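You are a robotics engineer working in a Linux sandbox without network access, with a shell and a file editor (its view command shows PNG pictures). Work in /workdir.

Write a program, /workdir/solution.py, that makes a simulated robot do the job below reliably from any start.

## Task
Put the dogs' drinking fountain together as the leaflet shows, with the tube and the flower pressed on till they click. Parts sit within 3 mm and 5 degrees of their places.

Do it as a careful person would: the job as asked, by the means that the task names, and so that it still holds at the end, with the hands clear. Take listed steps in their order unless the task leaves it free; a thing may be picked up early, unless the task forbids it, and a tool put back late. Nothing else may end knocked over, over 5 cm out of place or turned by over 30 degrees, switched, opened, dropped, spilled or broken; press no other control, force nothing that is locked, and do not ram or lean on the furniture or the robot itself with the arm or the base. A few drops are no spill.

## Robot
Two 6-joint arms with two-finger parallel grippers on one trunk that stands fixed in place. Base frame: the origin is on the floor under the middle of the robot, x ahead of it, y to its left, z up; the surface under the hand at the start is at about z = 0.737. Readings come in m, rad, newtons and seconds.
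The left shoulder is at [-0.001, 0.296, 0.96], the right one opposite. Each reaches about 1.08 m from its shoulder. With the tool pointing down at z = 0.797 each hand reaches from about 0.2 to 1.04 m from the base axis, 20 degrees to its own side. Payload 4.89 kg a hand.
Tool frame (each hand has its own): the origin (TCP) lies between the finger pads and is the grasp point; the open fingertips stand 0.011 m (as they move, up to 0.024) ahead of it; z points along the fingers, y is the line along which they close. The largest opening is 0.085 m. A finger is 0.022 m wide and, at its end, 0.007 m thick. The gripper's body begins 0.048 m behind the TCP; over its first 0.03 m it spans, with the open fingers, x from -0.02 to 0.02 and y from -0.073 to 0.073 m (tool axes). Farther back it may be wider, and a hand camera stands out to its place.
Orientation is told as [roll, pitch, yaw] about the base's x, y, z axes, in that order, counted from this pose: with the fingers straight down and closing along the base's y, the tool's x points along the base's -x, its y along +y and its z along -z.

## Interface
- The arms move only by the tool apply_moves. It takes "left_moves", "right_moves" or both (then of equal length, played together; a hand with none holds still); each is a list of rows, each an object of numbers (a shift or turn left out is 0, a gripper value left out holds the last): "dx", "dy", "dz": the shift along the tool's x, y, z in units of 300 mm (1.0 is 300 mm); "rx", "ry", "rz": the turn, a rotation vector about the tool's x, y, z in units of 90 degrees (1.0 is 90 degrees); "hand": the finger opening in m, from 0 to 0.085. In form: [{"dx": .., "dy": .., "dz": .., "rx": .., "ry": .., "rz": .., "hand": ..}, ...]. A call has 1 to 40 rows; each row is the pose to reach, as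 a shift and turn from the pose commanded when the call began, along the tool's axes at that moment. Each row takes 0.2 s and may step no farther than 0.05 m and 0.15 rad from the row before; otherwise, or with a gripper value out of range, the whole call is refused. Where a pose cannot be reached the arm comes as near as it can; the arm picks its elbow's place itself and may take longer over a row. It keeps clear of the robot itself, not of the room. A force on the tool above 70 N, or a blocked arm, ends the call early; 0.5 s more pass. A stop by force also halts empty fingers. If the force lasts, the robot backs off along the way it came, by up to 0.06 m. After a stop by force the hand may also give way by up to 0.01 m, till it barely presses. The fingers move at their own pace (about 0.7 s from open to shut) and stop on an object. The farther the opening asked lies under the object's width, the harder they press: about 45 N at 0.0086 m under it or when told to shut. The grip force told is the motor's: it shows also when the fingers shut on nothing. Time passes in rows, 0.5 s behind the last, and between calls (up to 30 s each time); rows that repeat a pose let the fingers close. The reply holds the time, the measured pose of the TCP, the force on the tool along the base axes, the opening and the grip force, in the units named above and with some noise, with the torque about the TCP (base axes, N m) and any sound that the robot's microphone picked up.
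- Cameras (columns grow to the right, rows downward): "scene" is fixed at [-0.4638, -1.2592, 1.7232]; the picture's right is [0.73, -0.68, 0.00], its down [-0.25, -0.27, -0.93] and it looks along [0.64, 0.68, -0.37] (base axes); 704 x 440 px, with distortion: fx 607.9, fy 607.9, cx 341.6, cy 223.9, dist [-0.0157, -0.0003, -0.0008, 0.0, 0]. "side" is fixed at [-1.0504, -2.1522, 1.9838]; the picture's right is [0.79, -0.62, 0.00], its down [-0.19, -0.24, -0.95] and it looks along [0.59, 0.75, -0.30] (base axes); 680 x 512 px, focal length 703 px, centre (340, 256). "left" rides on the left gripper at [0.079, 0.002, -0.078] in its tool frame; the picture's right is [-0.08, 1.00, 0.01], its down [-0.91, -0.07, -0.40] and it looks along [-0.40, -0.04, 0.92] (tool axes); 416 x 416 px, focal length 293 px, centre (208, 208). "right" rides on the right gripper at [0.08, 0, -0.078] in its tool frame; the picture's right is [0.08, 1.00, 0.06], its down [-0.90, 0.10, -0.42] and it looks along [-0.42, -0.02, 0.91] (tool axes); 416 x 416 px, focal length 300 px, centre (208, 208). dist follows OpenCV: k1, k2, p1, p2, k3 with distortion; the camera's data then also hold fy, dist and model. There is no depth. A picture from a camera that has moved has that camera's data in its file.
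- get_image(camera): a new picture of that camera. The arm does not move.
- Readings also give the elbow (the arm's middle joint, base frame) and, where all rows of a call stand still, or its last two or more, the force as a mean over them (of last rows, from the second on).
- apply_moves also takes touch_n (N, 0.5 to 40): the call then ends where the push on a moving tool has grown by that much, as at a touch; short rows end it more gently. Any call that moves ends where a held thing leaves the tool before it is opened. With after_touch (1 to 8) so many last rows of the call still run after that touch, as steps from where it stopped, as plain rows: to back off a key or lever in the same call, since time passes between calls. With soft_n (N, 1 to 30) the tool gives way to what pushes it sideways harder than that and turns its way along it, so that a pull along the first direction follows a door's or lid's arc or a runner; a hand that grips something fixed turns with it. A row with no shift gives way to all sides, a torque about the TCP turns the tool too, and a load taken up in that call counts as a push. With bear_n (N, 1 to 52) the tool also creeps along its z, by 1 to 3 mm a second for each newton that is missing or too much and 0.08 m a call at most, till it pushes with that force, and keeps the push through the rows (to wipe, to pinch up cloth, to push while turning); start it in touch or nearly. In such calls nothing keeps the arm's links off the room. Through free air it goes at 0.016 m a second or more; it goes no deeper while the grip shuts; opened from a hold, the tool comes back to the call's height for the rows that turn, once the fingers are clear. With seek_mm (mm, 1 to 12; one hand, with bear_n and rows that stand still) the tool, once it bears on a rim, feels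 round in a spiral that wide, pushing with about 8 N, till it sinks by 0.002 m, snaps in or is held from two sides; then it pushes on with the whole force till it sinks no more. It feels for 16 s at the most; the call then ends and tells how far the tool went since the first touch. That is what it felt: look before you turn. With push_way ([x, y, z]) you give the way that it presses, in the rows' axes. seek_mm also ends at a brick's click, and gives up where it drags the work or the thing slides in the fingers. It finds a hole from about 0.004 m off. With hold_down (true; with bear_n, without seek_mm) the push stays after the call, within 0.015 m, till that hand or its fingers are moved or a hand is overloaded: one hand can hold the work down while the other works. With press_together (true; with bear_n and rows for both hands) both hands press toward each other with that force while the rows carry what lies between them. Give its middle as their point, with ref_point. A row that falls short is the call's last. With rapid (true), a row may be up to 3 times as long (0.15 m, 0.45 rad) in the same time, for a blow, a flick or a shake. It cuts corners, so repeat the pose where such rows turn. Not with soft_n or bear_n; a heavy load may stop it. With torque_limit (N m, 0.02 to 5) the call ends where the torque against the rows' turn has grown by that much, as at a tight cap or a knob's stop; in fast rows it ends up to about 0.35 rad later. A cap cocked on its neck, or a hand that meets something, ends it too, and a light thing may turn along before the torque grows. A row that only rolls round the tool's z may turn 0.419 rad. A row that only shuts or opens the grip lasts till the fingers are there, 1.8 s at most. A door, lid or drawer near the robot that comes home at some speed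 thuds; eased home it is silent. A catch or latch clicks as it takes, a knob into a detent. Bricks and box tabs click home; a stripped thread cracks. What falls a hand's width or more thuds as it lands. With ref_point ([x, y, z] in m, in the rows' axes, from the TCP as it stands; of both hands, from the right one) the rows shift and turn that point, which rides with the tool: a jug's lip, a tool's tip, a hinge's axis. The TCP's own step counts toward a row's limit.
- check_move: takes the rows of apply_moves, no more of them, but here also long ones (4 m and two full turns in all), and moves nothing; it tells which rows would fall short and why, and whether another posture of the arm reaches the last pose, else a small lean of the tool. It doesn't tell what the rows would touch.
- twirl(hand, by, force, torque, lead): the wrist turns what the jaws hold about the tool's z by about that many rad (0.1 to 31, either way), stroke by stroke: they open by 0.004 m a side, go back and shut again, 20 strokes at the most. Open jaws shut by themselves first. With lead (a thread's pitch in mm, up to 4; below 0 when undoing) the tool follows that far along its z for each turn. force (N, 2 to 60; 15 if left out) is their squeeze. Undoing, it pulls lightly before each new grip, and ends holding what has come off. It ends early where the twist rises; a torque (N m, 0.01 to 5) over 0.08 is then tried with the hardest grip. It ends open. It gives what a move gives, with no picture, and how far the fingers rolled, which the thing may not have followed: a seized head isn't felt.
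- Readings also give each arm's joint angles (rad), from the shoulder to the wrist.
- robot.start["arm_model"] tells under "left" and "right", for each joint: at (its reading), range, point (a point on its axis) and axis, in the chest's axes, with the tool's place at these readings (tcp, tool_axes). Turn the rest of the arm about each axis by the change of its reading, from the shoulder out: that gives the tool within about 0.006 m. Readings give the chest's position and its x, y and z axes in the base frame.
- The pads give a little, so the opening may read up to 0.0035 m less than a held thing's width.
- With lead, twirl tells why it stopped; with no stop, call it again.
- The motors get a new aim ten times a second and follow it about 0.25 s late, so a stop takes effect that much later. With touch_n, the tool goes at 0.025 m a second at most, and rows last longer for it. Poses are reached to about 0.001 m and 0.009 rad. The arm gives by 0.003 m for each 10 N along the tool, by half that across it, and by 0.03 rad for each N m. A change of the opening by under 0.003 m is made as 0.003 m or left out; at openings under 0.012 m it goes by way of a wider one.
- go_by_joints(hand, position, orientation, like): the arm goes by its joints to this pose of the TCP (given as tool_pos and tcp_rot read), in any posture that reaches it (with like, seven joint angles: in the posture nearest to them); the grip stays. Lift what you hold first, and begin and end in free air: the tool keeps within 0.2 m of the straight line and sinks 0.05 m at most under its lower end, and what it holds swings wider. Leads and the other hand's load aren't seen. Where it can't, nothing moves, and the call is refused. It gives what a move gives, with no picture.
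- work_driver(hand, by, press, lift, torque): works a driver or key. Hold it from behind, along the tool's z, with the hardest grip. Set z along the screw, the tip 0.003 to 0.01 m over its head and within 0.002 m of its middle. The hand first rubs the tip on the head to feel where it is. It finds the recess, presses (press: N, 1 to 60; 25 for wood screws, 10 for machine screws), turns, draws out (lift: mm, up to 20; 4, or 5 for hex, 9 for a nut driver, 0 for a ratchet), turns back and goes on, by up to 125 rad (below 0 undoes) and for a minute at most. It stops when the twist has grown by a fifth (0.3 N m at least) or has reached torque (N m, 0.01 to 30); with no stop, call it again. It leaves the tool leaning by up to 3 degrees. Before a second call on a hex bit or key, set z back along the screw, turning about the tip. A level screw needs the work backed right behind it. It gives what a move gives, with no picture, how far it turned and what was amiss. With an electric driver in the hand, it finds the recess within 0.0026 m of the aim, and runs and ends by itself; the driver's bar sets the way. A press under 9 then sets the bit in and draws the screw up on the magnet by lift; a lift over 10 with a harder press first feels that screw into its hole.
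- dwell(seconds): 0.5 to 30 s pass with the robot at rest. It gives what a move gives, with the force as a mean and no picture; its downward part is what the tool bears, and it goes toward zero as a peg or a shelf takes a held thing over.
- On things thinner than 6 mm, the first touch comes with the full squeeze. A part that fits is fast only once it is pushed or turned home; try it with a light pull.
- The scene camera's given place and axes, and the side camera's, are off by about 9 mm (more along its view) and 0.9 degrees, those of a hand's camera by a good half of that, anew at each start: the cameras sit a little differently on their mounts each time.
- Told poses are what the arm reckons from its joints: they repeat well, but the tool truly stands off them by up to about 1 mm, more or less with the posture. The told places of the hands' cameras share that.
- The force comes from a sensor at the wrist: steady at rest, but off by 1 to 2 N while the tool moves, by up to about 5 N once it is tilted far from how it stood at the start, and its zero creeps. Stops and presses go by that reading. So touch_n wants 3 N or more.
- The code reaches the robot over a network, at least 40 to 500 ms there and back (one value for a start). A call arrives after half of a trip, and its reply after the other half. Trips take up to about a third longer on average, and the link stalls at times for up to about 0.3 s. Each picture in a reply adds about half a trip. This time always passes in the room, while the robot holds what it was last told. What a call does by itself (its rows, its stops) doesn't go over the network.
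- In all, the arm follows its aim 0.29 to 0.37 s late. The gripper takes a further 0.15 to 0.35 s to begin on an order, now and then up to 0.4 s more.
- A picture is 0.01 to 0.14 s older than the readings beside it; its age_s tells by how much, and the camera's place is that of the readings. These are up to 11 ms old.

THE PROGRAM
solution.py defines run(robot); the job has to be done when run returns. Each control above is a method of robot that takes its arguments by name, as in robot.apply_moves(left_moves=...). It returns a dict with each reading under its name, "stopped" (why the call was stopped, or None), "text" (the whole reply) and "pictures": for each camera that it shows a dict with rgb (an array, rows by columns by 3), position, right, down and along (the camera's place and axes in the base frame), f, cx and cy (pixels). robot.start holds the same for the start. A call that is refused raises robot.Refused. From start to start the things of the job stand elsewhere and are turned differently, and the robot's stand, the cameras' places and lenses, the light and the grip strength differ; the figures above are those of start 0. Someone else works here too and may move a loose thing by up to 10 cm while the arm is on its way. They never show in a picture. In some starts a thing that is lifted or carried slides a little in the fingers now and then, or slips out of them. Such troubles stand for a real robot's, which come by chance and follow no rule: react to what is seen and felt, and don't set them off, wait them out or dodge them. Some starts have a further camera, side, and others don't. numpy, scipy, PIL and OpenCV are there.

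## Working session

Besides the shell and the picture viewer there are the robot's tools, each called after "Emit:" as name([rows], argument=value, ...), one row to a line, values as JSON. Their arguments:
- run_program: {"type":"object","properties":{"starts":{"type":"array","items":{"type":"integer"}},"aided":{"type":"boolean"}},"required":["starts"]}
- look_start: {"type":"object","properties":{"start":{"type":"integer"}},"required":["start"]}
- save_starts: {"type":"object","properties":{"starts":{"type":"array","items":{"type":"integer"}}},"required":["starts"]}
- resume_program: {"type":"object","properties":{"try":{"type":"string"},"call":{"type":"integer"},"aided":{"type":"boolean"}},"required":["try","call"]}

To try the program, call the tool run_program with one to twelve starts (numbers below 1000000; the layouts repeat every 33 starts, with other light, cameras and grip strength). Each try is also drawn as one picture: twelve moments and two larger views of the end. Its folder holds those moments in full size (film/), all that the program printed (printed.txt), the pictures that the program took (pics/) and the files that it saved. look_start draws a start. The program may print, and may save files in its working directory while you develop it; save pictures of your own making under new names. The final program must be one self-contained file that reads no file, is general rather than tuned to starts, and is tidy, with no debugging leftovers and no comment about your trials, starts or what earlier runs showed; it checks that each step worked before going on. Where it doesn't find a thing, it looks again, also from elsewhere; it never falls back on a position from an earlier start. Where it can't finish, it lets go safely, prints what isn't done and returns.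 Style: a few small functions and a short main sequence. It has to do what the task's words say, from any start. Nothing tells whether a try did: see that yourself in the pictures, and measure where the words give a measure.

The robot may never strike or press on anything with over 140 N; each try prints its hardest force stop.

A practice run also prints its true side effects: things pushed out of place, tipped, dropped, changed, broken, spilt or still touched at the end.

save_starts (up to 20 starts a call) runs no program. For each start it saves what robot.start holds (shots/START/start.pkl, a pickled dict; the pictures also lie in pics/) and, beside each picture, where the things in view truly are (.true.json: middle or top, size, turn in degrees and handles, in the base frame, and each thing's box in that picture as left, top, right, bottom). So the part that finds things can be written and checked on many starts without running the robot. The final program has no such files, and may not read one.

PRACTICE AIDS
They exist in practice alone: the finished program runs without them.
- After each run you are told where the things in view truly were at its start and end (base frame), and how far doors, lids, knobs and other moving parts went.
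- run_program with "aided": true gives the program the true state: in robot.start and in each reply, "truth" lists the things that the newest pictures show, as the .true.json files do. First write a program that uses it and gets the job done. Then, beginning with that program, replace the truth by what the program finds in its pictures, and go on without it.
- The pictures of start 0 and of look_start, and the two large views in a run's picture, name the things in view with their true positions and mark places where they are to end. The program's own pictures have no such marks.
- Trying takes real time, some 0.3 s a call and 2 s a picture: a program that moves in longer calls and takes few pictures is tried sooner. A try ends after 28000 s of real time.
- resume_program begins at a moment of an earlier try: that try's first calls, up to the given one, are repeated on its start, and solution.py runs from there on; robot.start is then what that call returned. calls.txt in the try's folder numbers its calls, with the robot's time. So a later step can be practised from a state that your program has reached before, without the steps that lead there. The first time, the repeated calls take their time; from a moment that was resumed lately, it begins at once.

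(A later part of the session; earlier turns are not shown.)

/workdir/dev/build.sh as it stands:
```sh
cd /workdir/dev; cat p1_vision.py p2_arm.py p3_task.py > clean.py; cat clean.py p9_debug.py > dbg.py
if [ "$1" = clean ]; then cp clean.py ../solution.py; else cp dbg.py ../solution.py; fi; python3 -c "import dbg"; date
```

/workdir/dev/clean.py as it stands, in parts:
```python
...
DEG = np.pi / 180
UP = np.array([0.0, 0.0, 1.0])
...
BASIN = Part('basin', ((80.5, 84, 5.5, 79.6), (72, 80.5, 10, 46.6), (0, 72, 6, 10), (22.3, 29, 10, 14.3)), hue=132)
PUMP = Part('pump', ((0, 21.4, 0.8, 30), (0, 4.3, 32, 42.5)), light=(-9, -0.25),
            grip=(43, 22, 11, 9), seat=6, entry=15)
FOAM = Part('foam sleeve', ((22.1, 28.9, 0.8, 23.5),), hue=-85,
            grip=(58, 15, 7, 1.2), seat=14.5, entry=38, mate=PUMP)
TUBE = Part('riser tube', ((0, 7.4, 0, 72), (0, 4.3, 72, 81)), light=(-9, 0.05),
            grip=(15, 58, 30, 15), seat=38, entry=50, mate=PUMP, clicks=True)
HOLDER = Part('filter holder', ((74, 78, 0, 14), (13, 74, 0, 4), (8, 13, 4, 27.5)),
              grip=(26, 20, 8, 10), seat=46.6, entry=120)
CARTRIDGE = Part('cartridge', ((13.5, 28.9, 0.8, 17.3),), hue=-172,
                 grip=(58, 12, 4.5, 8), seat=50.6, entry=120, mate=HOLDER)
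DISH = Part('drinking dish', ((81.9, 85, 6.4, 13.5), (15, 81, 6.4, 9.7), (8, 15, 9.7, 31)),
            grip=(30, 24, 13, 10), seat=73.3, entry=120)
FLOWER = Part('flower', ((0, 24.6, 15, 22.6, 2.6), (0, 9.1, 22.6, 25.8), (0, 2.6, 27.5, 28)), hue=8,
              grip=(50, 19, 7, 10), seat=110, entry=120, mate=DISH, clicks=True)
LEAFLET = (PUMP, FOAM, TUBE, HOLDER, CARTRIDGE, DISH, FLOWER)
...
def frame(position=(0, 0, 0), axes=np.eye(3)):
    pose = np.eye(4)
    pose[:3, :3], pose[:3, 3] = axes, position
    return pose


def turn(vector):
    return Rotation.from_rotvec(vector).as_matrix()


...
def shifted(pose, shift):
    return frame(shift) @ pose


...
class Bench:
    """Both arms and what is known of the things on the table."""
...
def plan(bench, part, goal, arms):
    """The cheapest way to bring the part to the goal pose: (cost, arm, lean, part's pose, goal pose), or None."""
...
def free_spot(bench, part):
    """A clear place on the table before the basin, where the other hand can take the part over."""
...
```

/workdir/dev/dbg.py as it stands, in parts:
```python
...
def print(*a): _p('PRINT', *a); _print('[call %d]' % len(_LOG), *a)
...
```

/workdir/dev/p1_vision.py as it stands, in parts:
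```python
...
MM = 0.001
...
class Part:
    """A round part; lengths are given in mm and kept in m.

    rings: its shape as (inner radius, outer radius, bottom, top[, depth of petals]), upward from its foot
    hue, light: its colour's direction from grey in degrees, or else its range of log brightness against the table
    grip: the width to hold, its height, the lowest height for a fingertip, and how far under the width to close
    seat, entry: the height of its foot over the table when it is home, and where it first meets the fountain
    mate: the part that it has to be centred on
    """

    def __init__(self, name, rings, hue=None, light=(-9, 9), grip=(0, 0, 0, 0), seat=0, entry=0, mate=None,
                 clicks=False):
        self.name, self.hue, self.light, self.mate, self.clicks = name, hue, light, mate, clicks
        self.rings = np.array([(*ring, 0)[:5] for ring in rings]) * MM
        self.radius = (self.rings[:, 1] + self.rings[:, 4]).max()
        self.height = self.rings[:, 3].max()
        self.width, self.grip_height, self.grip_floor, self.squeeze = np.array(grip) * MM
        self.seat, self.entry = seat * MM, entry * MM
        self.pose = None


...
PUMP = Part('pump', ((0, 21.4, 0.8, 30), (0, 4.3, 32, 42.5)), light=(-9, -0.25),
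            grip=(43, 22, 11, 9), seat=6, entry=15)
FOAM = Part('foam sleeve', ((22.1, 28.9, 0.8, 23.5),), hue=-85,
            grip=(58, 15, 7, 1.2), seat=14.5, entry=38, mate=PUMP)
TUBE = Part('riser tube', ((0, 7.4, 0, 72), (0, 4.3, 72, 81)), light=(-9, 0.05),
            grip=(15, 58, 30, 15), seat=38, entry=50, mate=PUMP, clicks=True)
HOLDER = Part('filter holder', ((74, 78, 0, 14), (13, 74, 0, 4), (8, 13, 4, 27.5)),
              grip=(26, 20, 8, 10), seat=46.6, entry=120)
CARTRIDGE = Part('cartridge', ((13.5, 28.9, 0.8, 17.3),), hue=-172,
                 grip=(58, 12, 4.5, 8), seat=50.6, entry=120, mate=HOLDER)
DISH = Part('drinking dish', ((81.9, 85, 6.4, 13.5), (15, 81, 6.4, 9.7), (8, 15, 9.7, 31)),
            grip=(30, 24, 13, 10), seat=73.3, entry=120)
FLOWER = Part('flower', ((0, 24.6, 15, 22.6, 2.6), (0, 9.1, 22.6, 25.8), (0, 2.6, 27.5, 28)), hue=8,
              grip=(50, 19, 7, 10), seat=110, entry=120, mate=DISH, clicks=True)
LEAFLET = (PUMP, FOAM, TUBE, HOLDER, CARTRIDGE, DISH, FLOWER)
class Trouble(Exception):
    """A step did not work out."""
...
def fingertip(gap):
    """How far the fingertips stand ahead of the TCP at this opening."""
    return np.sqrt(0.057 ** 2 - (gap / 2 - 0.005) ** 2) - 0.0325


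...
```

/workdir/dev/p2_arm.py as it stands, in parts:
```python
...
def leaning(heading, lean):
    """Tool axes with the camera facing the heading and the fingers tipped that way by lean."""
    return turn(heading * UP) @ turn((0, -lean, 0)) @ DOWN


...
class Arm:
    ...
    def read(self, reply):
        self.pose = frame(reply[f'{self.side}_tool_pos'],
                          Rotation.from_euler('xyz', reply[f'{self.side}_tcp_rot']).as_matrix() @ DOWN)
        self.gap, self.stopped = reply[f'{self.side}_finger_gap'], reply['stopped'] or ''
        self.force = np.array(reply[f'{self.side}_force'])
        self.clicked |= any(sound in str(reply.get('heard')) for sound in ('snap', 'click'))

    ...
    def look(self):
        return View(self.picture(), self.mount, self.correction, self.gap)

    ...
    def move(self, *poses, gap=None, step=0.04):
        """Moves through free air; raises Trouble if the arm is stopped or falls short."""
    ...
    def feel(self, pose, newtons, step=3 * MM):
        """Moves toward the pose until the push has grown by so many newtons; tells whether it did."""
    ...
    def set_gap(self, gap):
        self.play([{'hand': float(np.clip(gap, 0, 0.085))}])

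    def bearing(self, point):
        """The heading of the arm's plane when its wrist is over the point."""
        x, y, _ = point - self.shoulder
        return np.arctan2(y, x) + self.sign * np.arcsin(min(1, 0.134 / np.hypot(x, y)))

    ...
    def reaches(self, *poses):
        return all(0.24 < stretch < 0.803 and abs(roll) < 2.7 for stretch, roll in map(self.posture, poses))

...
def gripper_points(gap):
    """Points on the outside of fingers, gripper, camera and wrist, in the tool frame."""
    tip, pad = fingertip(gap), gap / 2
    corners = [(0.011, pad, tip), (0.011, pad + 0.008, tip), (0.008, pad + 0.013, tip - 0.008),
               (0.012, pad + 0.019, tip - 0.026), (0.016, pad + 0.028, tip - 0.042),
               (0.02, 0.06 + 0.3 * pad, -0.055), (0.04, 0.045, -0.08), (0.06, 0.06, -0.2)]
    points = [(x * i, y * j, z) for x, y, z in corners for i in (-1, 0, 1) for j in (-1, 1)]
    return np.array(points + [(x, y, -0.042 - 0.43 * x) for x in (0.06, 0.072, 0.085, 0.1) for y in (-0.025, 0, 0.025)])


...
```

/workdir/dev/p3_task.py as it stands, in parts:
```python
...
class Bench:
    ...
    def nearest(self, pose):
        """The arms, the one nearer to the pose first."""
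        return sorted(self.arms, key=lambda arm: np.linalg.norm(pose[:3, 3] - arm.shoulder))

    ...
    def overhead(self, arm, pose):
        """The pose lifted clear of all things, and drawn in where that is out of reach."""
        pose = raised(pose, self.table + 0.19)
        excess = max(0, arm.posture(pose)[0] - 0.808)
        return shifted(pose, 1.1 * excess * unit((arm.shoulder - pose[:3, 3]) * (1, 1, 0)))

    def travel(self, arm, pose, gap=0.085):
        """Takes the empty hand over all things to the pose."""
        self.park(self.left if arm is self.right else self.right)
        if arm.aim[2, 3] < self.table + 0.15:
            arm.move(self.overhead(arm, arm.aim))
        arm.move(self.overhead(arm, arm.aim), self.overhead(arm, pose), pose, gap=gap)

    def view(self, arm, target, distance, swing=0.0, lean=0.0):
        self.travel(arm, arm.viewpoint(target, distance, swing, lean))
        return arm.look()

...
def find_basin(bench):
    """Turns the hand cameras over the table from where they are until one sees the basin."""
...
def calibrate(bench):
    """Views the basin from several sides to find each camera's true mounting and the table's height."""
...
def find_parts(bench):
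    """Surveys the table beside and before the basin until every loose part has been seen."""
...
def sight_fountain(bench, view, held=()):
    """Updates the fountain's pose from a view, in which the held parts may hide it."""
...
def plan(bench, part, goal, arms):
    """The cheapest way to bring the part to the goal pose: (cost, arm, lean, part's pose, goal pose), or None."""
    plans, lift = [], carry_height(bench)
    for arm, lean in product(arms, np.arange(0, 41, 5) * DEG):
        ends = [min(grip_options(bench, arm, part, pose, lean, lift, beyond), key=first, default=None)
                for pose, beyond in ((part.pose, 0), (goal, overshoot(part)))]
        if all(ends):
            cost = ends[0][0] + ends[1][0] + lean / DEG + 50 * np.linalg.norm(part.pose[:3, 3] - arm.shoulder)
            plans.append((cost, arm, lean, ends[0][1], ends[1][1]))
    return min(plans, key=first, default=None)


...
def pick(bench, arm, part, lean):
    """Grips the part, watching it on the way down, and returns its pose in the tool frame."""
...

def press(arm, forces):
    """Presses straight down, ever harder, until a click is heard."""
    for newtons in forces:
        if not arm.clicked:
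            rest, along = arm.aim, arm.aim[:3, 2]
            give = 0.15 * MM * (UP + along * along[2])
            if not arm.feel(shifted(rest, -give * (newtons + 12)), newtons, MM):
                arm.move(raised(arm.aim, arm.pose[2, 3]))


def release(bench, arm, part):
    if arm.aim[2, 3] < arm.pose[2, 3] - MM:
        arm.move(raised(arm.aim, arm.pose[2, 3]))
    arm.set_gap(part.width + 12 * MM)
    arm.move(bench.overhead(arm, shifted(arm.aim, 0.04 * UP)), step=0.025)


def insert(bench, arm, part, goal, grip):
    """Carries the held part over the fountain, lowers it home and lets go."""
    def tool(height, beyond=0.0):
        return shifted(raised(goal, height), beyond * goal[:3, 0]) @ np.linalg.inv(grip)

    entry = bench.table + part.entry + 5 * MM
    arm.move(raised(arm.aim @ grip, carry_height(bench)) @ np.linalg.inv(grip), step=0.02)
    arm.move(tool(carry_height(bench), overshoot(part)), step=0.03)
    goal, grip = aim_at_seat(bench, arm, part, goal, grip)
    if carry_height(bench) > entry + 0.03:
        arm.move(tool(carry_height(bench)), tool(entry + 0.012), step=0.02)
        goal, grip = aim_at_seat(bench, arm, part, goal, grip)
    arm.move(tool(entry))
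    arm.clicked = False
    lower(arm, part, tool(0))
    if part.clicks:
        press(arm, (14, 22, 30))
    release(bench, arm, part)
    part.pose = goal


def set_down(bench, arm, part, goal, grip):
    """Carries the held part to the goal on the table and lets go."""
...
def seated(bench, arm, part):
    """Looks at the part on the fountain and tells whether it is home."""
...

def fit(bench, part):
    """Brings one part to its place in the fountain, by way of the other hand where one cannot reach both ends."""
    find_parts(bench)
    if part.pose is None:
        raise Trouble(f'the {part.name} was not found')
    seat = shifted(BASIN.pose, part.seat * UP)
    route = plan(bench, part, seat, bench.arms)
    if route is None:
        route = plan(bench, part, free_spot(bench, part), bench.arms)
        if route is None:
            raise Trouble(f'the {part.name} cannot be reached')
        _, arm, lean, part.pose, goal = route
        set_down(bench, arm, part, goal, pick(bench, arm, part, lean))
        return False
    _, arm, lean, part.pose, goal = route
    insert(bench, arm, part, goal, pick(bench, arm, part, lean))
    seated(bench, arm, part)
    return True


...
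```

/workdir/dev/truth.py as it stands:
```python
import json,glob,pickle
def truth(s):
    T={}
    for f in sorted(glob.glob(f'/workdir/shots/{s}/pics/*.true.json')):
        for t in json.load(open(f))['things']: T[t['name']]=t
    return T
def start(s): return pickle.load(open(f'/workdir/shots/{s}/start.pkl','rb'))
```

```bash
cd /workdir/dev; cat > t4.py <<'E'
from clean import *
from truth import *
import types,sys
PARTS={'fountain basin':BASIN,'fountain pump':PUMP,'foam sleeve':FOAM,'riser tube':TUBE,'filter holder':HOLDER,'carbon cartridge':CARTRIDGE,'drinking dish':DISH,'flower spout':FLOWER}
def tpose(t): return frame(t['centre'][:2]+t['foot_top_z'][:1],turn([0,0,t['yaw']*DEG]))
for s in range(33):
    b=Bench(types.SimpleNamespace(start=start(s))); T=truth(s)
    for n,p in PARTS.items(): p.pose=tpose(T[n])
    b.table=BASIN.pose[2,3]; line=''
    for p in LEAFLET:
        seat=shifted(BASIN.pose,p.seat*UP); r=plan(b,p,seat,b.arms); line+=' | '+p.name[-4:]
        if r is None:
            r=plan(b,p,free_spot(b,p),b.arms)
            if r is None: line+=' NONE'
            else:
                line+=' relay %s%d'%(r[1].side[0],round(r[2]/DEG)); p.pose=r[4]; r=plan(b,p,seat,b.arms)
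        line+=' %s%-2d c%d'%(r[1].side[0],round(r[2]/DEG),r[0]) if r else ' NONE'
        p.pose=seat; b.fitted.append(p)
    print(s,line)
E
time python3 t4.py
```

```text
0  | pump r0  c51 | eeve r15 c78 | tube r0  c42 | lder r25 c77 | idge r0  c35 | dish r0  c41 | ower r0  c37
1  | pump r0  c49 | eeve l25 c71 | tube r0  c41 | lder r0  c39 | idge r0  c33 | dish r20 c71 | ower r0  c32
2  | pump r0  c47 | eeve l10 c46 | tube r0  c42 | lder r0  c40 | idge r0  c26 | dish l20 c63 | ower r0  c37
3  | pump l0  c37 | eeve l0  c33 | tube r0  c46 | lder r0  c46 | idge r0  c39 | dish l0  c36 | ower r0  c33
4  | pump r0  c47 | eeve r0  c45 | tube r0  c42 | lder r5  c53 | idge r0  c24 | dish r0  c38 | ower r0  c29
5  | pump r5  c58 | eeve l20 c67 | tube r0  c45 | lder r0  c43 | idge r0  c38 | dish l25 c75 | ower r0  c38
6  | pump l0  c48 | eeve l0  c32 | tube r25 c71 | lder l10 c59 | idge r20 c58 | dish l0  c38 | ower l0  c47
7  | pump l10 c58 | eeve l10 c50 | tube r5  c53 | lder l15 c61 | idge r5  c47 | dish r10 c57 | ower r5  c39
8  | pump r10 c64 | eeve l30 c83 | tube r5  c47 | lder r10 c53 | idge r5  c41 | dish l40 c90 | ower r5  c42
9  | pump l0  c45 | eeve l0  c43 | tube r0  c40 | lder r0  c42 | idge r0  c32 | dish l0  c47 | ower r0  c41
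10  | pump l0  c43 | eeve l0  c38 | tube r5  c50 | lder r10 c54 | idge r0  c27 | dish l10 c53 | ower r0  c35
11  | pump l0  c38 | eeve l0  c32 | tube r25 c73 | lder l0  c38 | idge l0  c38 | dish l15 c63 | ower l0  c46
12  | pump r0  c47 | eeve l5  c45 | tube r0  c39 | lder r0  c38 | idge r0  c24 | dish r10 c59 | ower r0  c33
13  | pump l5  c45 | eeve l5  c39 | tube r10 c54 | lder l10 c50 | idge r10 c50 | dish r15 c58 | ower r10 c49
14  | pump r0  c50 | eeve l5  c45 | tube r0  c44 | lder r0  c41 | idge r0  c38 | dish l15 c61 | ower r0  c34
15  | pump l0  c41 | eeve l0  c37 | tube r0  c47 | lder r0  c43 | idge r0  c34 | dish l0  c42 | ower r0  c30
16  | pump r5  c56 | eeve r20 c74 | tube r0  c42 | lder r5  c44 | idge r0  c26 | dish r35 c87 | ower r0  c33
17  | pump l0  c44 | eeve l0  c35 | tube r5  c52 | lder l0  c41 | idge r0  c34 | dish r10 c54 | ower r5  c41
18  | pump l0  c43 | eeve l0  c42 | tube r0  c40 | lder r0  c40 | idge r0  c34 | dish l0  c44 | ower r0  c33
19  | pump l0  c38 | eeve l0  c36 | tube r30 c79 | lder l0  c40 | idge l0  c39 | dish l10 c58 | ower l0  c46
20  | pump l0  c41 | eeve l0  c34 | tube r0  c45 | lder l0  c40 | idge r0  c33 | dish r10 c54 | ower r0  c35
21  | pump r0  c49 | eeve l5  c48 | tube r0  c42 | lder l15 c65 | idge r0  c34 | dish r0  c39 | ower r0  c31
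22  | pump l10 c53 | eeve l10 c48 | tube r0  c45 | lder l15 c58 | idge r0  c31 | dish r5  c47 | ower r0  c36
23  | pump r0  c48 | eeve r15 c64 | tube r0  c42 | lder r0  c41 | idge r0  c36 | dish r20 c71 | ower r0  c35
24  | pump l5  c55 | eeve l5  c47 | tube r0  c43 | lder l15 c64 | idge r0  c27 | dish r0  c41 | ower r0  c42
25  | pump l0  c44 | eeve l0  c37 | tube r5  c52 | lder l0  c42 | idge r0  c31 | dish r0  c44 | ower r0  c38
26  | pump l0  c37 | eeve l0  c34 | tube r5  c52 | lder l0  c37 | idge r5  c46 | dish r10 c55 | ower r5  c40
27  | pump r0  c53 | eeve r0  c47 | tube r0  c44 | lder r0  c42 | idge r0  c31 | dish r25 c76 | ower r0  c41
28  | pump r0  c51 | eeve l20 c65 | tube r0  c42 | lder l30 c78 | idge r0  c29 | dish r5  c46 | ower r0  c31
29  | pump r0  c50 | eeve r25 c85 | tube r0  c44 | lder r20 c69 | idge r0  c36 | dish r0  c42 | ower r0  c35
30  | pump l0  c44 | eeve l0  c38 | tube r0  c41 | lder r0  c40 | idge r0  c34 | dish l0  c42 | ower r0  c32
31  | pump l0  c48 | eeve l0  c42 | tube r5  c52 | lder r0  c47 | idge r0  c38 | dish l5  c52 | ower r0  c37
32  | pump r5  c60 | eeve r0  c45 | tube r0  c43 | lder r20 c71 | idge r0  c27 | dish r0  c40 | ower r0  c37
real	0m39.597s
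user	0m39.485s
sys	0m0.097s
```

```bash
cd /workdir/dev; python3 - <<'E'
s=open('p2_arm.py').read()
s=s.replace('''    return np.array(points + [(x, y, -0.042 - 0.43 * x) for x in (0.06, 0.072, 0.085, 0.1) for y in (-0.025, 0, 0.025)])
''','''    camera = [(x, y, -0.042 - 0.43 * x) for x in np.linspace(0.04, 0.1, 11) for y in np.linspace(-0.025, 0.025, 5)]
    return np.array(points + camera)
''')
open('p2_arm.py','w').write(s)

s=open('p1_vision.py').read()
s=s.replace('''    mate: the part that it has to be centred on
''','''    mate: the part that it has to be centred on
    push: the opening of the fingers, and the height of their tips over its foot, to press it down
''')
s=s.replace('''                 clicks=False):''','''                 push=(0, 0), clicks=False):''')
s=s.replace('''        self.seat, self.entry = seat * MM, entry * MM
''','''        self.seat, self.entry, self.push_gap, self.push_height = np.array((seat, entry) + push) * MM
''')
s=s.replace("seat=6, entry=15)","seat=6, entry=15, push=(22, 30))")
s=s.replace("seat=14.5, entry=38, mate=PUMP)","seat=14.5, entry=38, mate=PUMP, push=(46, 24))")
s=s.replace("entry=50, mate=PUMP, clicks","entry=50, mate=PUMP, push=(0, 82), clicks")
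s=s.replace("seat=46.6, entry=120)","seat=46.6, entry=120, push=(60, 4))")
s=s.replace("entry=120, mate=HOLDER)","entry=120, mate=HOLDER, push=(36, 18))")
s=s.replace("seat=73.3, entry=120)","seat=73.3, entry=120, push=(60, 10))")
s=s.replace("mate=DISH, clicks","mate=DISH, push=(0, 28), clicks")
open('p1_vision.py','w').write(s)

s=open('p3_task.py').read()
s=s.replace('''            cost = ends[0][0] + ends[1][0] + lean / DEG + 50 * np.linalg.norm(part.pose[:3, 3] - arm.shoulder)
            plans.append((cost, arm, lean, ends[0][1], ends[1][1]))
''','''            effort = (lean / DEG) ** 2 / 15 + 50 * np.linalg.norm(part.pose[:3, 3] - arm.shoulder)
            plans.append((ends[0][0] + ends[1][0] + effort, arm, lean, ends[0][1], ends[1][1]))
''')
a=s.index('def press(arm'); b=s.index('def release(')
s=s[:a]+s[b:]
s=s.replace('''        press(arm, (14, 22, 30))
''','''        arm.feel(shifted(arm.aim, -0.017 * UP), 28, MM)
''')
a=s.index('def fit(bench')
s=s[:a]+'''def push_home(bench, part):
    """Presses on the part from above with the fingertips; returns the arm that did it."""
    top = BASIN.pose[:3, 3] + (part.seat + part.push_height) * UP
    for lean, arm in product(np.arange(0, 41, 5) * DEG, bench.nearest(BASIN.pose)):
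        axes = leaning(arm.bearing(top), lean)
        tool = frame(top - axes @ (min(lean / 10, 0.01), 0, fingertip(part.push_gap)), axes)
        if arm.reaches(shifted(tool, 0.04 * UP)):
            bench.travel(arm, shifted(tool, 0.04 * UP), part.push_gap)
            sight_fountain(bench, arm.look(), [part])
            tool = shifted(tool, (BASIN.pose[:3, 3] - top) * (1, 1, 0))
            arm.move(shifted(tool, 0.035 * UP))
            arm.clicked = False
            arm.feel(shifted(tool, -0.01 * UP), 10)
            for step in (MM, 3 * MM):
                if part.clicks and not arm.clicked:
                    arm.feel(shifted(tool, -0.035 * UP), 40, step)
            arm.move(bench.overhead(arm, shifted(arm.aim, 0.04 * UP)))
            return arm
    raise Trouble(f'the top of the {part.name} cannot be reached')


def fit(bench, part):
    """One go at bringing the part home; tells whether it is there, and not just nearer to the other hand."""
    find_parts(bench)
    if part.pose is None:
        raise Trouble(f'the {part.name} was not found')
    direct = plan(bench, part, shifted(BASIN.pose, part.seat * UP), bench.arms)
    relay = plan(bench, part, free_spot(bench, part), bench.arms)
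    if not (direct or relay):
        raise Trouble(f'the {part.name} cannot be reached')
    if relay and (not direct or relay[0] + 35 < direct[0]):
        _, arm, lean, part.pose, goal = relay
        set_down(bench, arm, part, goal, pick(bench, arm, part, lean))
        return False
    _, arm, lean, part.pose, goal = direct
    grip = pick(bench, arm, part, lean)
    origin = part.pose
    try:
        insert(bench, arm, part, goal, grip)
    except Trouble:
        set_down(bench, arm, part, origin, grip)
        raise
    if not seated(bench, arm, part) or part.clicks and not arm.clicked:
        arm = push_home(bench, part)
        if not seated(bench, arm, part) or part.clicks and not arm.clicked:
            raise Trouble(f'the {part.name} did not go home')
    return True


def persist(bench, step, *details):
    """Repeats a step until it has worked, freeing the hands after each trouble."""
    for _ in range(4):
        try:
            if step(bench, *details):
                return
        except Trouble as trouble:
            print('Trouble:', trouble)
            bench.let_go()
    raise Trouble('it was tried too often')


def prepare(bench):
    find_basin(bench)
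    calibrate(bench)
    return True


def run(robot):
    bench = Bench(robot)
    try:
        persist(bench, prepare)
        for part in LEAFLET:
            persist(bench, fit, part)
            bench.fitted.append(part)
        print('The fountain is complete.')
    except Trouble as trouble:
        print(f'Stopped, as {trouble}. Not fitted:', ', '.join(part.name for part in LEAFLET if part not in bench.fitted))
'''
s=s.replace('''    def view(self, arm''','''    def let_go(self):
        """Opens and lifts the hands that are down, and forgets where the loose parts were."""
        for arm in self.arms:
            if arm.pose[2, 3] < self.table + 0.18:
                arm.set_gap(arm.gap + 8 * MM)
                arm.move(self.overhead(arm, arm.aim), step=0.02)
        for part in LEAFLET:
            if part not in self.fitted:
                part.pose = None

    def view(self, arm''')
open('p3_task.py','w').write(s)
s=open('t4.py').read()
s=s.replace('''        if r is None:
            r=plan(b,p,free_spot(b,p),b.arms)
''','''        r2=plan(b,p,free_spot(b,p),b.arms)
        if r is None or r2 and r2[0]+35<r[0]:
            r=r2
''')
open('t4.py','w').write(s)
E
sh build.sh; python3 t4.py | grep -E "relay|NONE|[lr][234][05]"
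```

```text
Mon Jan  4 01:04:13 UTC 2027
0  | pump r0  c51 | eeve r15 c78 | tube r0  c42 | lder r25 c93 | idge r0  c35 | dish r0  c41 | ower r0  c37
1  | pump r0  c49 | eeve relay l0 r0  c34 | tube r0  c41 | lder r0  c39 | idge r0  c33 | dish r20 c77 | ower r0  c32
5  | pump r5  c55 | eeve l20 c76 | tube r0  c45 | lder r0  c43 | idge r0  c38 | dish l25 c92 | ower r0  c38
6  | pump l0  c48 | eeve l0  c32 | tube relay r0 l0  c35 | lder l10 c56 | idge l10 c55 | dish l0  c38 | ower l0  c47
8  | pump r10 c60 | eeve relay l0 r5  c40 | tube r5  c43 | lder r10 c49 | idge r5  c37 | dish relay l20 r10 c45 | ower r5  c39
11  | pump l0  c38 | eeve l0  c32 | tube relay r5 l0  c33 | lder l0  c38 | idge l0  c38 | dish l15 c63 | ower l0  c46
16  | pump r5  c53 | eeve relay l0 r0  c37 | tube r0  c42 | lder r5  c41 | idge r0  c26 | dish relay l10 r5  c38 | ower r0  c33
19  | pump l0  c38 | eeve l0  c36 | tube relay r15 l0  c34 | lder l0  c40 | idge l0  c39 | dish l10 c55 | ower l0  c46
23  | pump r0  c48 | eeve r15 c64 | tube r0  c42 | lder r0  c41 | idge r0  c36 | dish r20 c78 | ower r0  c35
27  | pump r0  c53 | eeve r0  c47 | tube r0  c44 | lder r0  c42 | idge r0  c31 | dish relay l10 r0  c37 | ower r0  c41
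28  | pump r0  c51 | eeve l20 c73 | tube r0  c42 | lder relay l5 r5  c39 | idge r0  c29 | dish r5  c42 | ower r0  c31
29  | pump r0  c50 | eeve relay l10 r0  c34 | tube r0  c44 | lder r20 c76 | idge r0  c36 | dish r0  c42 | ower r0  c35
32  | pump r5  c57 | eeve r0  c45 | tube r0  c43 | lder r20 c78 | idge r0  c27 | dish r0  c40 | ower r0  c37
```

Emit:
run_program(starts=[0,5,8,19,28,31], aided=true)

```text
start 0: the program ran to its end; ended at 218 s after 97 calls; force stops 0; side effects: none; picture: runs/010_start0/film.png
truly, at the start (base frame, m): fountain basin middle [0.839, -0.239, 0.777], turned -98.0 degrees; fountain pump middle [0.817, 0.03, 0.767], turned -174.0 degrees; foam sleeve middle [0.842, 0.139, 0.757], turned 84.0 degrees; filter holder middle [0.937, 0.063, 0.759], turned -175.0 degrees; carbon cartridge middle [0.694, -0.533, 0.754], turned 73.0 degrees; drinking dish middle [0.832, -0.474, 0.761], turned -107.0 degrees; riser tube middle [0.841, -0.6, 0.786], turned -127.0 degrees; flower spout middle [0.618, -0.371, 0.751], turned 145.0 degrees
truly, at the end (base frame, m): fountain basin middle [0.839, -0.239, 0.777], turned -98.0 degrees; fountain pump middle [0.816, 0.031, 0.767], turned -174.0 degrees; foam sleeve middle [0.842, 0.139, 0.757], turned 84.0 degrees; filter holder middle [0.937, 0.063, 0.759], turned -175.0 degrees; carbon cartridge middle [0.694, -0.533, 0.754], turned 73.0 degrees; drinking dish middle [0.832, -0.474, 0.761], turned -107.0 degrees; riser tube middle [0.841, -0.6, 0.786], turned -127.0 degrees; flower spout middle [0.618, -0.371, 0.751], turned 145.0 degrees; pump parts board middle [0.917, 0.078, 0.743], turned -102.0 degrees
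[call 41] Trouble: the fingers missed the pump
[call 59] Trouble: the fingers missed the pump
[call 77] Trouble: the fingers missed the pump
[call 95] Trouble: the fingers missed the pump
[call 97] Stopped, as it was tried too often. Not fitted: pump, foam sleeve, riser tube, filter holder, cartridge, drinking dish, flower

start 5: the program ran to its end; ended at 398 s after 211 calls; force stops 0; side effects: none; picture: runs/010_start5/film.png
truly, at the start (base frame, m): fountain basin middle [0.793, -0.212, 0.778], turned 149.0 degrees; fountain pump middle [0.829, 0.061, 0.768], turned 18.0 degrees; foam sleeve middle [0.866, 0.121, 0.758], turned 34.0 degrees; filter holder middle [0.875, -0.469, 0.76], turned -88.0 degrees; carbon cartridge middle [0.746, -0.534, 0.755], turned 141.0 degrees; drinking dish middle [0.95, 0.009, 0.762], turned -64.0 degrees; riser tube middle [0.898, -0.574, 0.787], turned 50.0 degrees; flower spout middle [0.679, -0.391, 0.752], turned 37.0 degrees
truly, at the end (base frame, m): fountain basin middle [0.793, -0.211, 0.778], turned 149.0 degrees; fountain pump middle [0.793, -0.211, 0.766], turned -11.0 degrees; foam sleeve middle [0.866, 0.121, 0.758], turned 34.0 degrees; filter holder middle [0.875, -0.469, 0.76], turned -88.0 degrees; carbon cartridge middle [0.746, -0.534, 0.755], turned 141.0 degrees; drinking dish middle [0.949, 0.009, 0.762], turned -64.0 degrees; riser tube middle [0.898, -0.574, 0.787], turned 50.0 degrees; flower spout middle [0.679, -0.391, 0.752], turned 37.0 degrees; pump parts board middle [0.924, 0.036, 0.744], turned -106.0 degrees
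[call 93] Trouble: the foam sleeve does not go down
[call 119] Trouble: the foam sleeve is not in the fingers
[call 166] Trouble: the foam sleeve does not go down
[call 211] Trouble: the foam sleeve does not go down
[call 211] Stopped, as it was tried too often. Not fitted: foam sleeve, riser tube, filter holder, cartridge, drinking dish, flower

start 8: the program ran to its end; ended at 229 s after 103 calls; force stops 0; side effects: none; picture: runs/010_start8/film.png
truly, at the start (base frame, m): fountain basin middle [0.917, -0.131, 0.777], turned -21.0 degrees; fountain pump middle [0.842, 0.078, 0.767], turned 151.0 degrees; foam sleeve middle [0.887, 0.225, 0.757], turned -19.0 degrees; filter holder middle [0.878, -0.393, 0.759], turned -109.0 degrees; carbon cartridge middle [0.722, -0.456, 0.754], turned 7.0 degrees; drinking dish middle [0.985, 0.113, 0.761], turned -54.0 degrees; riser tube middle [0.862, -0.496, 0.786], turned -148.0 degrees; flower spout middle [0.642, -0.328, 0.751], turned 62.0 degrees; spout parts board middle [0.828, -0.41, 0.746], turned -119.0 degrees
truly, at the end (base frame, m): fountain basin middle [0.917, -0.131, 0.777], turned -21.0 degrees; fountain pump middle [0.844, 0.076, 0.767], turned 151.0 degrees; foam sleeve middle [0.887, 0.225, 0.757], turned -19.0 degrees; filter holder middle [0.878, -0.393, 0.759], turned -109.0 degrees; carbon cartridge middle [0.722, -0.456, 0.754], turned 7.0 degrees; drinking dish middle [0.985, 0.113, 0.761], turned -54.0 degrees; riser tube middle [0.862, -0.496, 0.786], turned -148.0 degrees; flower spout middle [0.642, -0.328, 0.751], turned 62.0 degrees; pump parts board middle [0.949, 0.138, 0.743], turned -108.0 degrees; pink gift box right front ear middle [0.838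, -0.025, 0.534], turned to -0.0 degrees (shut 90.0, open 0.0); pink gift box right outer wall middle [0.869, -0.106, 0.534], turned to -0.0 degrees (shut 90.0, open 0.0); pink gift box right inner wall middle [0.811, -0.134, 0.534], turned to 0.0 degrees (shut 90.0, open 0.0)
truly, parts that move: pink gift box right inner wall turns from 90 (shut) to 0 (open) degrees: 0 at the start, 0 to 0 on the way, 0 at the end; pink gift box right outer wall turns from 90 (shut) to 0 (open) degrees: -0 at the start, -0 to -0 on the way, -0 at the end; pink gift box right front ear turns from 90 (shut) to 0 (open) degrees: -0 at the start, -0 to -0 on the way, -0 at the end
[call 41] Trouble: the fingers missed the pump
[call 61] Trouble: the fingers missed the pump
[call 81] Trouble: the fingers missed the pump
[call 101] Trouble: the fingers missed the pump
[call 103] Stopped, as it was tried too often. Not fitted: pump, foam sleeve, riser tube, filter holder, cartridge, drinking dish, flower

start 19: the program ran to its end; ended at 232 s after 106 calls; force stops 0; side effects: none; picture: runs/010_start19/film.png
truly, at the start (base frame, m): fountain basin middle [0.843, 0.217, 0.773], turned -100.0 degrees; fountain pump middle [0.678, 0.414, 0.763], turned 103.0 degrees; foam sleeve middle [0.692, 0.541, 0.753], turned -32.0 degrees; filter holder middle [0.792, 0.46, 0.755], turned -10.0 degrees; carbon cartridge middle [0.595, -0.062, 0.742], turned -169.0 degrees; drinking dish middle [0.855, -0.048, 0.757], turned 155.0 degrees; riser tube middle [0.952, -0.127, 0.782], turned -142.0 degrees; flower spout middle [0.728, -0.046, 0.755], turned -87.0 degrees; spout parts board middle [0.833, -0.075, 0.742], turned -63.0 degrees; pump parts board middle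 [0.765, 0.467, 0.739], turned -87.0 degrees
truly, at the end (base frame, m): fountain basin middle [0.843, 0.217, 0.773], turned -100.0 degrees; fountain pump middle [0.677, 0.415, 0.763], turned 103.0 degrees; foam sleeve middle [0.692, 0.541, 0.753], turned -32.0 degrees; filter holder middle [0.792, 0.46, 0.755], turned -10.0 degrees; carbon cartridge middle [0.595, -0.062, 0.742], turned -169.0 degrees; drinking dish middle [0.855, -0.048, 0.757], turned 155.0 degrees; riser tube middle [0.952, -0.127, 0.782], turned -142.0 degrees; flower spout middle [0.728, -0.046, 0.755], turned -87.0 degrees; pump parts board middle [0.765, 0.467, 0.739], turned -87.0 degrees
[call 44] Trouble: the fingers missed the pump
[call 64] Trouble: the fingers missed the pump
[call 84] Trouble: the fingers missed the pump
[call 104] Trouble: the fingers missed the pump
[call 106] Stopped, as it was tried too often. Not fitted: pump, foam sleeve, riser tube, filter holder, cartridge, drinking dish, flower

start 28: the program ran to its end; ended at 286 s after 159 calls; force stops 0; side effects: none; picture: runs/010_start28/film.png
truly, at the start (base frame, m): fountain basin middle [0.883, -0.118, 0.771], turned -107.0 degrees; fountain pump middle [0.792, 0.079, 0.761], turned -61.0 degrees; foam sleeve middle [0.807, 0.246, 0.751], turned 154.0 degrees; filter holder middle [0.912, 0.139, 0.753], turned 72.0 degrees; carbon cartridge middle [0.581, -0.321, 0.74], turned 25.0 degrees; drinking dish middle [0.839, -0.341, 0.755], turned -123.0 degrees; riser tube middle [0.86, -0.458, 0.78], turned -129.0 degrees; flower spout middle [0.633, -0.422, 0.745], turned 165.0 degrees; spout parts board middle [0.818, -0.363, 0.74], turned -94.0 degrees
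truly, at the end (base frame, m): fountain basin middle [0.883, -0.118, 0.771], turned -106.0 degrees; fountain pump middle [0.883, -0.118, 0.759], turned -76.0 degrees; foam sleeve middle [0.883, -0.118, 0.758], turned 125.0 degrees; filter holder middle [0.884, -0.118, 0.792], turned 36.0 degrees; carbon cartridge middle [0.581, -0.321, 0.74], turned 25.0 degrees; drinking dish middle [0.839, -0.341, 0.755], turned -123.0 degrees; riser tube middle [0.883, -0.118, 0.81], turned -98.0 degrees; flower spout middle [0.633, -0.422, 0.745], turned 165.0 degrees; spout parts board middle [0.818, -0.363, 0.74], turned -94.0 degrees
[call 131] Trouble: the filter holder did not go home
[call 145] Trouble: the filter holder cannot be reached
[call 159] Trouble: the filter holder cannot be reached
[call 159] Stopped, as it was tried too often. Not fitted: filter holder, cartridge, drinking dish, flower

start 31: the program ran to its end; ended at 292 s after 141 calls; force stops 0; side effects: none; picture: runs/010_start31/film.png
truly, at the start (base frame, m): fountain basin middle [0.822, -0.019, 0.784], turned -105.0 degrees; fountain pump middle [0.826, 0.18, 0.774], turned 71.0 degrees; foam sleeve middle [0.837, 0.323, 0.764], turned 115.0 degrees; filter holder middle [0.9, -0.235, 0.766], turned 157.0 degrees; carbon cartridge middle [0.672, -0.312, 0.754], turned 90.0 degrees; drinking dish middle [0.939, 0.24, 0.768], turned 39.0 degrees; riser tube middle [0.963, -0.315, 0.793], turned -156.0 degrees; flower spout middle [0.672, -0.229, 0.758], turned -10.0 degrees; spout parts board middle [0.884, -0.251, 0.753], turned -75.0 degrees
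truly, at the end (base frame, m): fountain basin middle [0.822, -0.019, 0.784], turned -105.0 degrees; fountain pump middle [0.822, -0.019, 0.772], turned 56.0 degrees; foam sleeve middle [0.822, -0.018, 0.771], turned 100.0 degrees; filter holder middle [0.9, -0.235, 0.766], turned 157.0 degrees; carbon cartridge middle [0.672, -0.312, 0.754], turned 90.0 degrees; drinking dish middle [0.939, 0.24, 0.768], turned 39.0 degrees; riser tube middle [0.963, -0.315, 0.794], turned -156.0 degrees; flower spout middle [0.672, -0.229, 0.758], turned -10.0 degrees; spout parts board middle [0.884, -0.251, 0.753], turned -75.0 degrees; poodle head middle [0.931, -0.453, 0.573], turned -85.0 degrees; gift goods board middle [0.926, -0.25, 0.545], turned -85.0 degrees; teething toy middle [0.825, -0.27, 0.556], turned -80.0 degrees; tail pompon middle [1.031, -0.499, 0.56], turned -85.0 degrees; head parts board middle [0.929, -0.478, 0.548], turned -85.0 degrees; model collar middle [0.834, -0.491, 0.553], turned -85.0 degrees; fountain leaflet middle [1.179, 0.058, 0.877], turned -89.0 degrees
truly, parts that move: pink gift box right inner wall turns from 90 (shut) to 0 (open) degrees: 0 at the start, 0 to 0 on the way, 0 at the end; pink gift box right front ear turns from 90 (shut) to 0 (open) degrees: -0 at the start, -0 to -0 on the way, -0 at the end; pink gift box right outer wall turns from 90 (shut) to 0 (open) degrees: -0 at the start, -0 to -0 on the way, -0 at the end; pink gift box front wall turns from 90 (shut) to 0 (open) degrees: 0 at the start, 0 to 0 on the way, 0 at the end
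[call 79] Trouble: the fingers missed the riser tube
[call 99] Trouble: the fingers missed the riser tube
[call 119] Trouble: the fingers missed the riser tube
[call 139] Trouble: the fingers missed the riser tube
[call 141] Stopped, as it was tried too often. Not fitted: riser tube, filter holder, cartridge, drinking dish, flower
```

```bash
cd /workdir; for s in 0 8 19 31; do echo == $s; grep -B14 -m1 "PRINT" runs/010_start$s/log.txt | cut -c1-200; grep solve_mount runs/010_start$s/log.txt; done
```

```text
== 0
#32 76s r move<travel<view [ 599.7 -523.6 1005.2] [  0.  -15.1   6.9] F [-0.2  0.3  0.1] gap 85.1 0N  
   @33 search survey cartridge 0.84 [ 693.7 -533.3  745. ] tilt 0.0 err [-0.3 -0.3 -0. ] ttilt 0
   @33 search survey flower 0.80 [ 618.  -370.8  737. ] tilt 0.0 err [-0.   0.2 -0. ] ttilt 0
   @33 search survey riser tube 0.57 [ 840.3 -599.9  745. ] tilt 0.0 err [-0.7  0.1 -0. ] ttilt 0
   @33 plan fit pump cost 52 right lean 0
   @33 plan fit pump cost 45 left lean 0
#34 84s r move<travel<pick [817.2  30.6 878. ] [-0.1 -0.2 29.4] F [ 0.2 -0.1  0.3] gap 61.2 0N  
   @35 match sight pump 0.52 [816.3  30.6 744.9] tilt 0.0 err [-0.7  0.6 -0.1] ttilt 0
#36 86s r move<pick<fit [816.4  30.8 826.2] [-0.1 -0.2 29.3] F [-0.4 -0.2  0.4] gap 61.2 0N  
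   @37 match sight pump 0.51 [816.2  30.7 744.9] tilt 0.0 err [-0.8  0.7 -0.1] ttilt 0
#38 88s r move<pick<fit [816.6  30.9 821.9] [-0.1 -0.2 28.8] F [-0.1  0.3  0.7] gap 61.2 0N  
#39 90s r feel<pick<fit [816.2  31.  778.3] [-0.1 -0.2 28.8] F [-0.1  0.2  1. ] gap 61.2 0N {'touch_n': 5} 
#40 93s r set_gap<pick<fit [816.2  31.  778.5] [-0.1 -0.2 28.8] F [0.  0.5 1. ] gap 42.8 40N  
   @41 match sight pump 0.38 [816.1  31.1 744.9] tilt 0.0 err [ 0.1  0.1 -0.1] ttilt 0
PRINT Trouble: the fingers missed the pump
   @13 solve_mount calibrate [-1.8  1.5  2.8] [-18.   -7.8  -3.9] basin [ 839.  -239.6  737. ] tilt 0.0 err [ 0.  -0.6 -0. ] ttilt 0 [0.74, 0.71, 0.71, 0.73, 0.72]
   @24 solve_mount calibrate [-1.8 -0.1  7.8] [-1.6 -1.1  3.4] basin [ 838.9 -239.8  737. ] tilt 0.0 err [-0.1 -0.8 -0. ] ttilt 0 [0.79, 0.76, 0.79, 0.77, 0.81]
== 8
   @33 search survey filter holder 0.76 [ 877.9 -392.1  745.5] tilt 0.0 err [-0.1  0.9  0.5] ttilt 0
   @33 search survey cartridge 0.82 [ 722.9 -455.8  745.5] tilt 0.0 err [0.9 0.2 0.5] ttilt 0
   @33 search survey flower 0.80 [ 642.1 -329.2  737.5] tilt 0.0 err [ 0.1 -1.2  0.5] ttilt 0
   @33 search survey riser tube 0.60 [ 862.1 -495.1  745.5] tilt 0.0 err [0.1 0.9 0.5] ttilt 0
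   @33 plan fit pump cost 61 right lean 10
   @33 plan fit pump cost 44 left lean 0
#34 73s r move<travel<pick [841.1  76.6 880.4] [  0.1 -10.   29.3] F [-0.4  0.6  0.2] gap 61.2 0N  
   @35 match sight pump 0.52 [842.3  77.8 745.5] tilt 0.0 err [ 0.3 -0.2  0.5] ttilt 0
#36 75s r move<pick<fit [839.9  76.4 828.7] [  0.1 -10.   29.3] F [0.5 0.7 0.3] gap 61.2 0N  
   @37 match sight pump 0.54 [842.1  77.7 745.5] tilt 0.0 err [ 0.1 -0.3  0.5] ttilt 0
#38 76s r move<pick<fit [840.2  76.6 823.8] [  0.1 -10.   29.3] F [0.  0.5 0.4] gap 61.2 0N  
#39 79s r feel<pick<fit [840.5  76.8 780.6] [  0.1 -10.   29.3] F [-0.2  0.6  0.4] gap 61.2 0N {'touch_n': 5} 
#40 81s r set_gap<pick<fit [840.5  76.7 780.7] [  0.2 -10.1  29.3] F [-0.3  0.3  3.1] gap 42.4 50N  
   @41 match sight pump 0.33 [842.5  77.1 745.5] tilt 0.0 err [-0.5 -0.9  0.5] ttilt 0
PRINT Trouble: the fingers missed the pump
   @13 solve_mount calibrate [2.8 4.5 1.9] [-12.9   1.7   0.1] basin [ 917.  -131.5  737.5] tilt 0.0 err [-0.  -0.5  0.5] ttilt 0 [0.7, 0.72, 0.67, 0.73, 0.7]
   @24 solve_mount calibrate [ 1.2 -3.7 -1.4] [-2.4 10.   7.6] basin [ 916.8 -132.1  737.5] tilt 0.0 err [-0.2 -1.1  0.5] ttilt 0 [0.74, 0.71, 0.73, 0.73, 0.72]
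== 19
   @35 search survey cartridge 0.85 [595.8 -62.9 733.1] tilt 0.0 err [ 0.8 -0.9  0.1] ttilt 0
   @35 search survey flower 0.78 [729.6 -46.6 741.1] tilt 0.0 err [ 1.6 -0.6  0.1] ttilt 0
   @35 search survey riser tube 0.51 [ 954.1 -127.4  741.1] tilt 0.0 err [ 2.1 -0.4  0.1] ttilt 0
   @35 plan fit pump cost 39 left lean 0
   @35 plan fit pump cost 34 left lean 0
#36 81s r move<park<travel [ 398.4 -454.2 1040. ] [  0.5  -0.1 -29.2] F [-0.2  0.  -0.1] gap 85.3 0N  
#37 85s l move<travel<pick [678.2 413.9 874.5] [-0.1  0.1 14.4] F [-0.7  1.  -0.2] gap 61.2 0N  
   @38 match sight pump 0.54 [677.2 414.5 741.1] tilt 0.0 err [-0.8  0.5  0.1] ttilt 0
#39 87s l move<pick<fit [677.  414.4 822.8] [-0.1  0.1 14.1] F [0.2 1.2 0.4] gap 61.2 0N  
   @40 match sight pump 0.47 [677.  414.3 741.1] tilt 0.0 err [-1.   0.3  0.1] ttilt 0
#41 89s l move<pick<fit [677.3 414.5 817.2] [-0.1  0.1 14.9] F [-0.9  0.9  0. ] gap 61.2 0N  
#42 92s l feel<pick<fit [676.8 414.6 774.5] [-0.1  0.1 14.9] F [-0.8 -0.1  0.1] gap 61.2 0N {'touch_n': 5} 
#43 94s l set_gap<pick<fit [676.8 414.5 774.6] [-0.1  0.1 14.9] F [-0.8 -0.2  0.2] gap 42.8 40N  
   @44 match sight pump 0.36 [676.8 414.6 741.1] tilt 0.0 err [-1.2 -0.4  0.1] ttilt 0
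PRINT Trouble: the fingers missed the pump
   @14 solve_mount calibrate [ 0.5 -0.3 -4.4] [-4.9 -3.4 -5.6] basin [842.6 216.7 733.1] tilt 0.0 err [-0.4 -0.3  0.1] ttilt 0 [0.74, 0.68, 0.69, 0.74, 0.73]
   @25 solve_mount calibrate [-1.  -4.6 -8.8] [ 0.7 -0.2  0.7] basin [843.2 216.2 733.1] tilt 0.0 err [ 0.2 -0.8  0.1] ttilt 0 [0.72, 0.69, 0.72, 0.74, 0.74]
== 31
   @70 match sight_fountain fountain 0.73 [821.6 -18.5 744.9] tilt 0.0 err [-0.4  0.5  0.9] ttilt 0
   @70 match seated foam sleeve 0.82 [821.6 -18.1 760.9] tilt 0.6 err [-0.3 -0.1  1.9] ttilt 0
   @70 seated fit True
   @70 plan fit riser tube cost 49 right lean 5
   @70 plan fit riser tube cost 50 right lean 5
#71 139s l move<park<travel [ 354.9  249.8 1040.9] [ 0.   0.  -6.9] F [-0.2 -0.3 -0.2] gap 70.3 0N  
#72 145s r move<travel<pick [ 960.2 -313.4  918.4] [ 0.  -4.9  0.3] F [-0.7 -1.   0. ] gap 33.1 0N  
   @73 match sight riser tube 0.51 [ 962.4 -315.5  752.9] tilt 0.0 err [-0.6 -0.5  0.9] ttilt 0
#74 147s r move<pick<fit [ 962.1 -316.5  870.7] [ 0.  -5.   0.2] F [-0.4  0.   0.5] gap 33.1 0N  
   @75 match sight riser tube 0.57 [ 962.5 -315.1  752.9] tilt 0.0 err [-0.5 -0.1  0.9] ttilt 0
#76 148s r move<pick<fit [ 961.7 -314.7  865.4] [ 0.  -5.  -0.3] F [ 0.3 -0.3 -0.3] gap 33.1 0N  
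#77 151s r feel<pick<fit [ 961.8 -315.2  819.1] [ 0.  -5.  -0.3] F [-0.2  0.   0.3] gap 33.1 0N {'touch_n': 5} 
#78 153s r set_gap<pick<fit [ 961.8 -315.1  819.2] [ 0.1 -5.  -0.3] F [-0.2  0.   0.4] gap 14.9 42N  
   @79 match sight riser tube 0.39 [ 962.  -314.6  752.9] tilt 0.0 err [-1.   0.4 -0.1] ttilt 0
PRINT Trouble: the fingers missed the riser tube
   @13 solve_mount calibrate [-3.7  0.2 -3.6] [-5.8 -1.  -2.8] basin [821.6 -18.6 744.9] tilt 0.0 err [-0.4  0.4  0.9] ttilt 0 [0.74, 0.72, 0.74, 0.74, 0.73]
   @24 solve_mount calibrate [-6.  -1.9 -5.4] [-14.3 -12.2  -3.5] basin [821.7 -18.1 745. ] tilt 0.0 err [-0.3  0.9  1. ] ttilt 0 [0.81, 0.74, 0.77, 0.79, 0.78]
```

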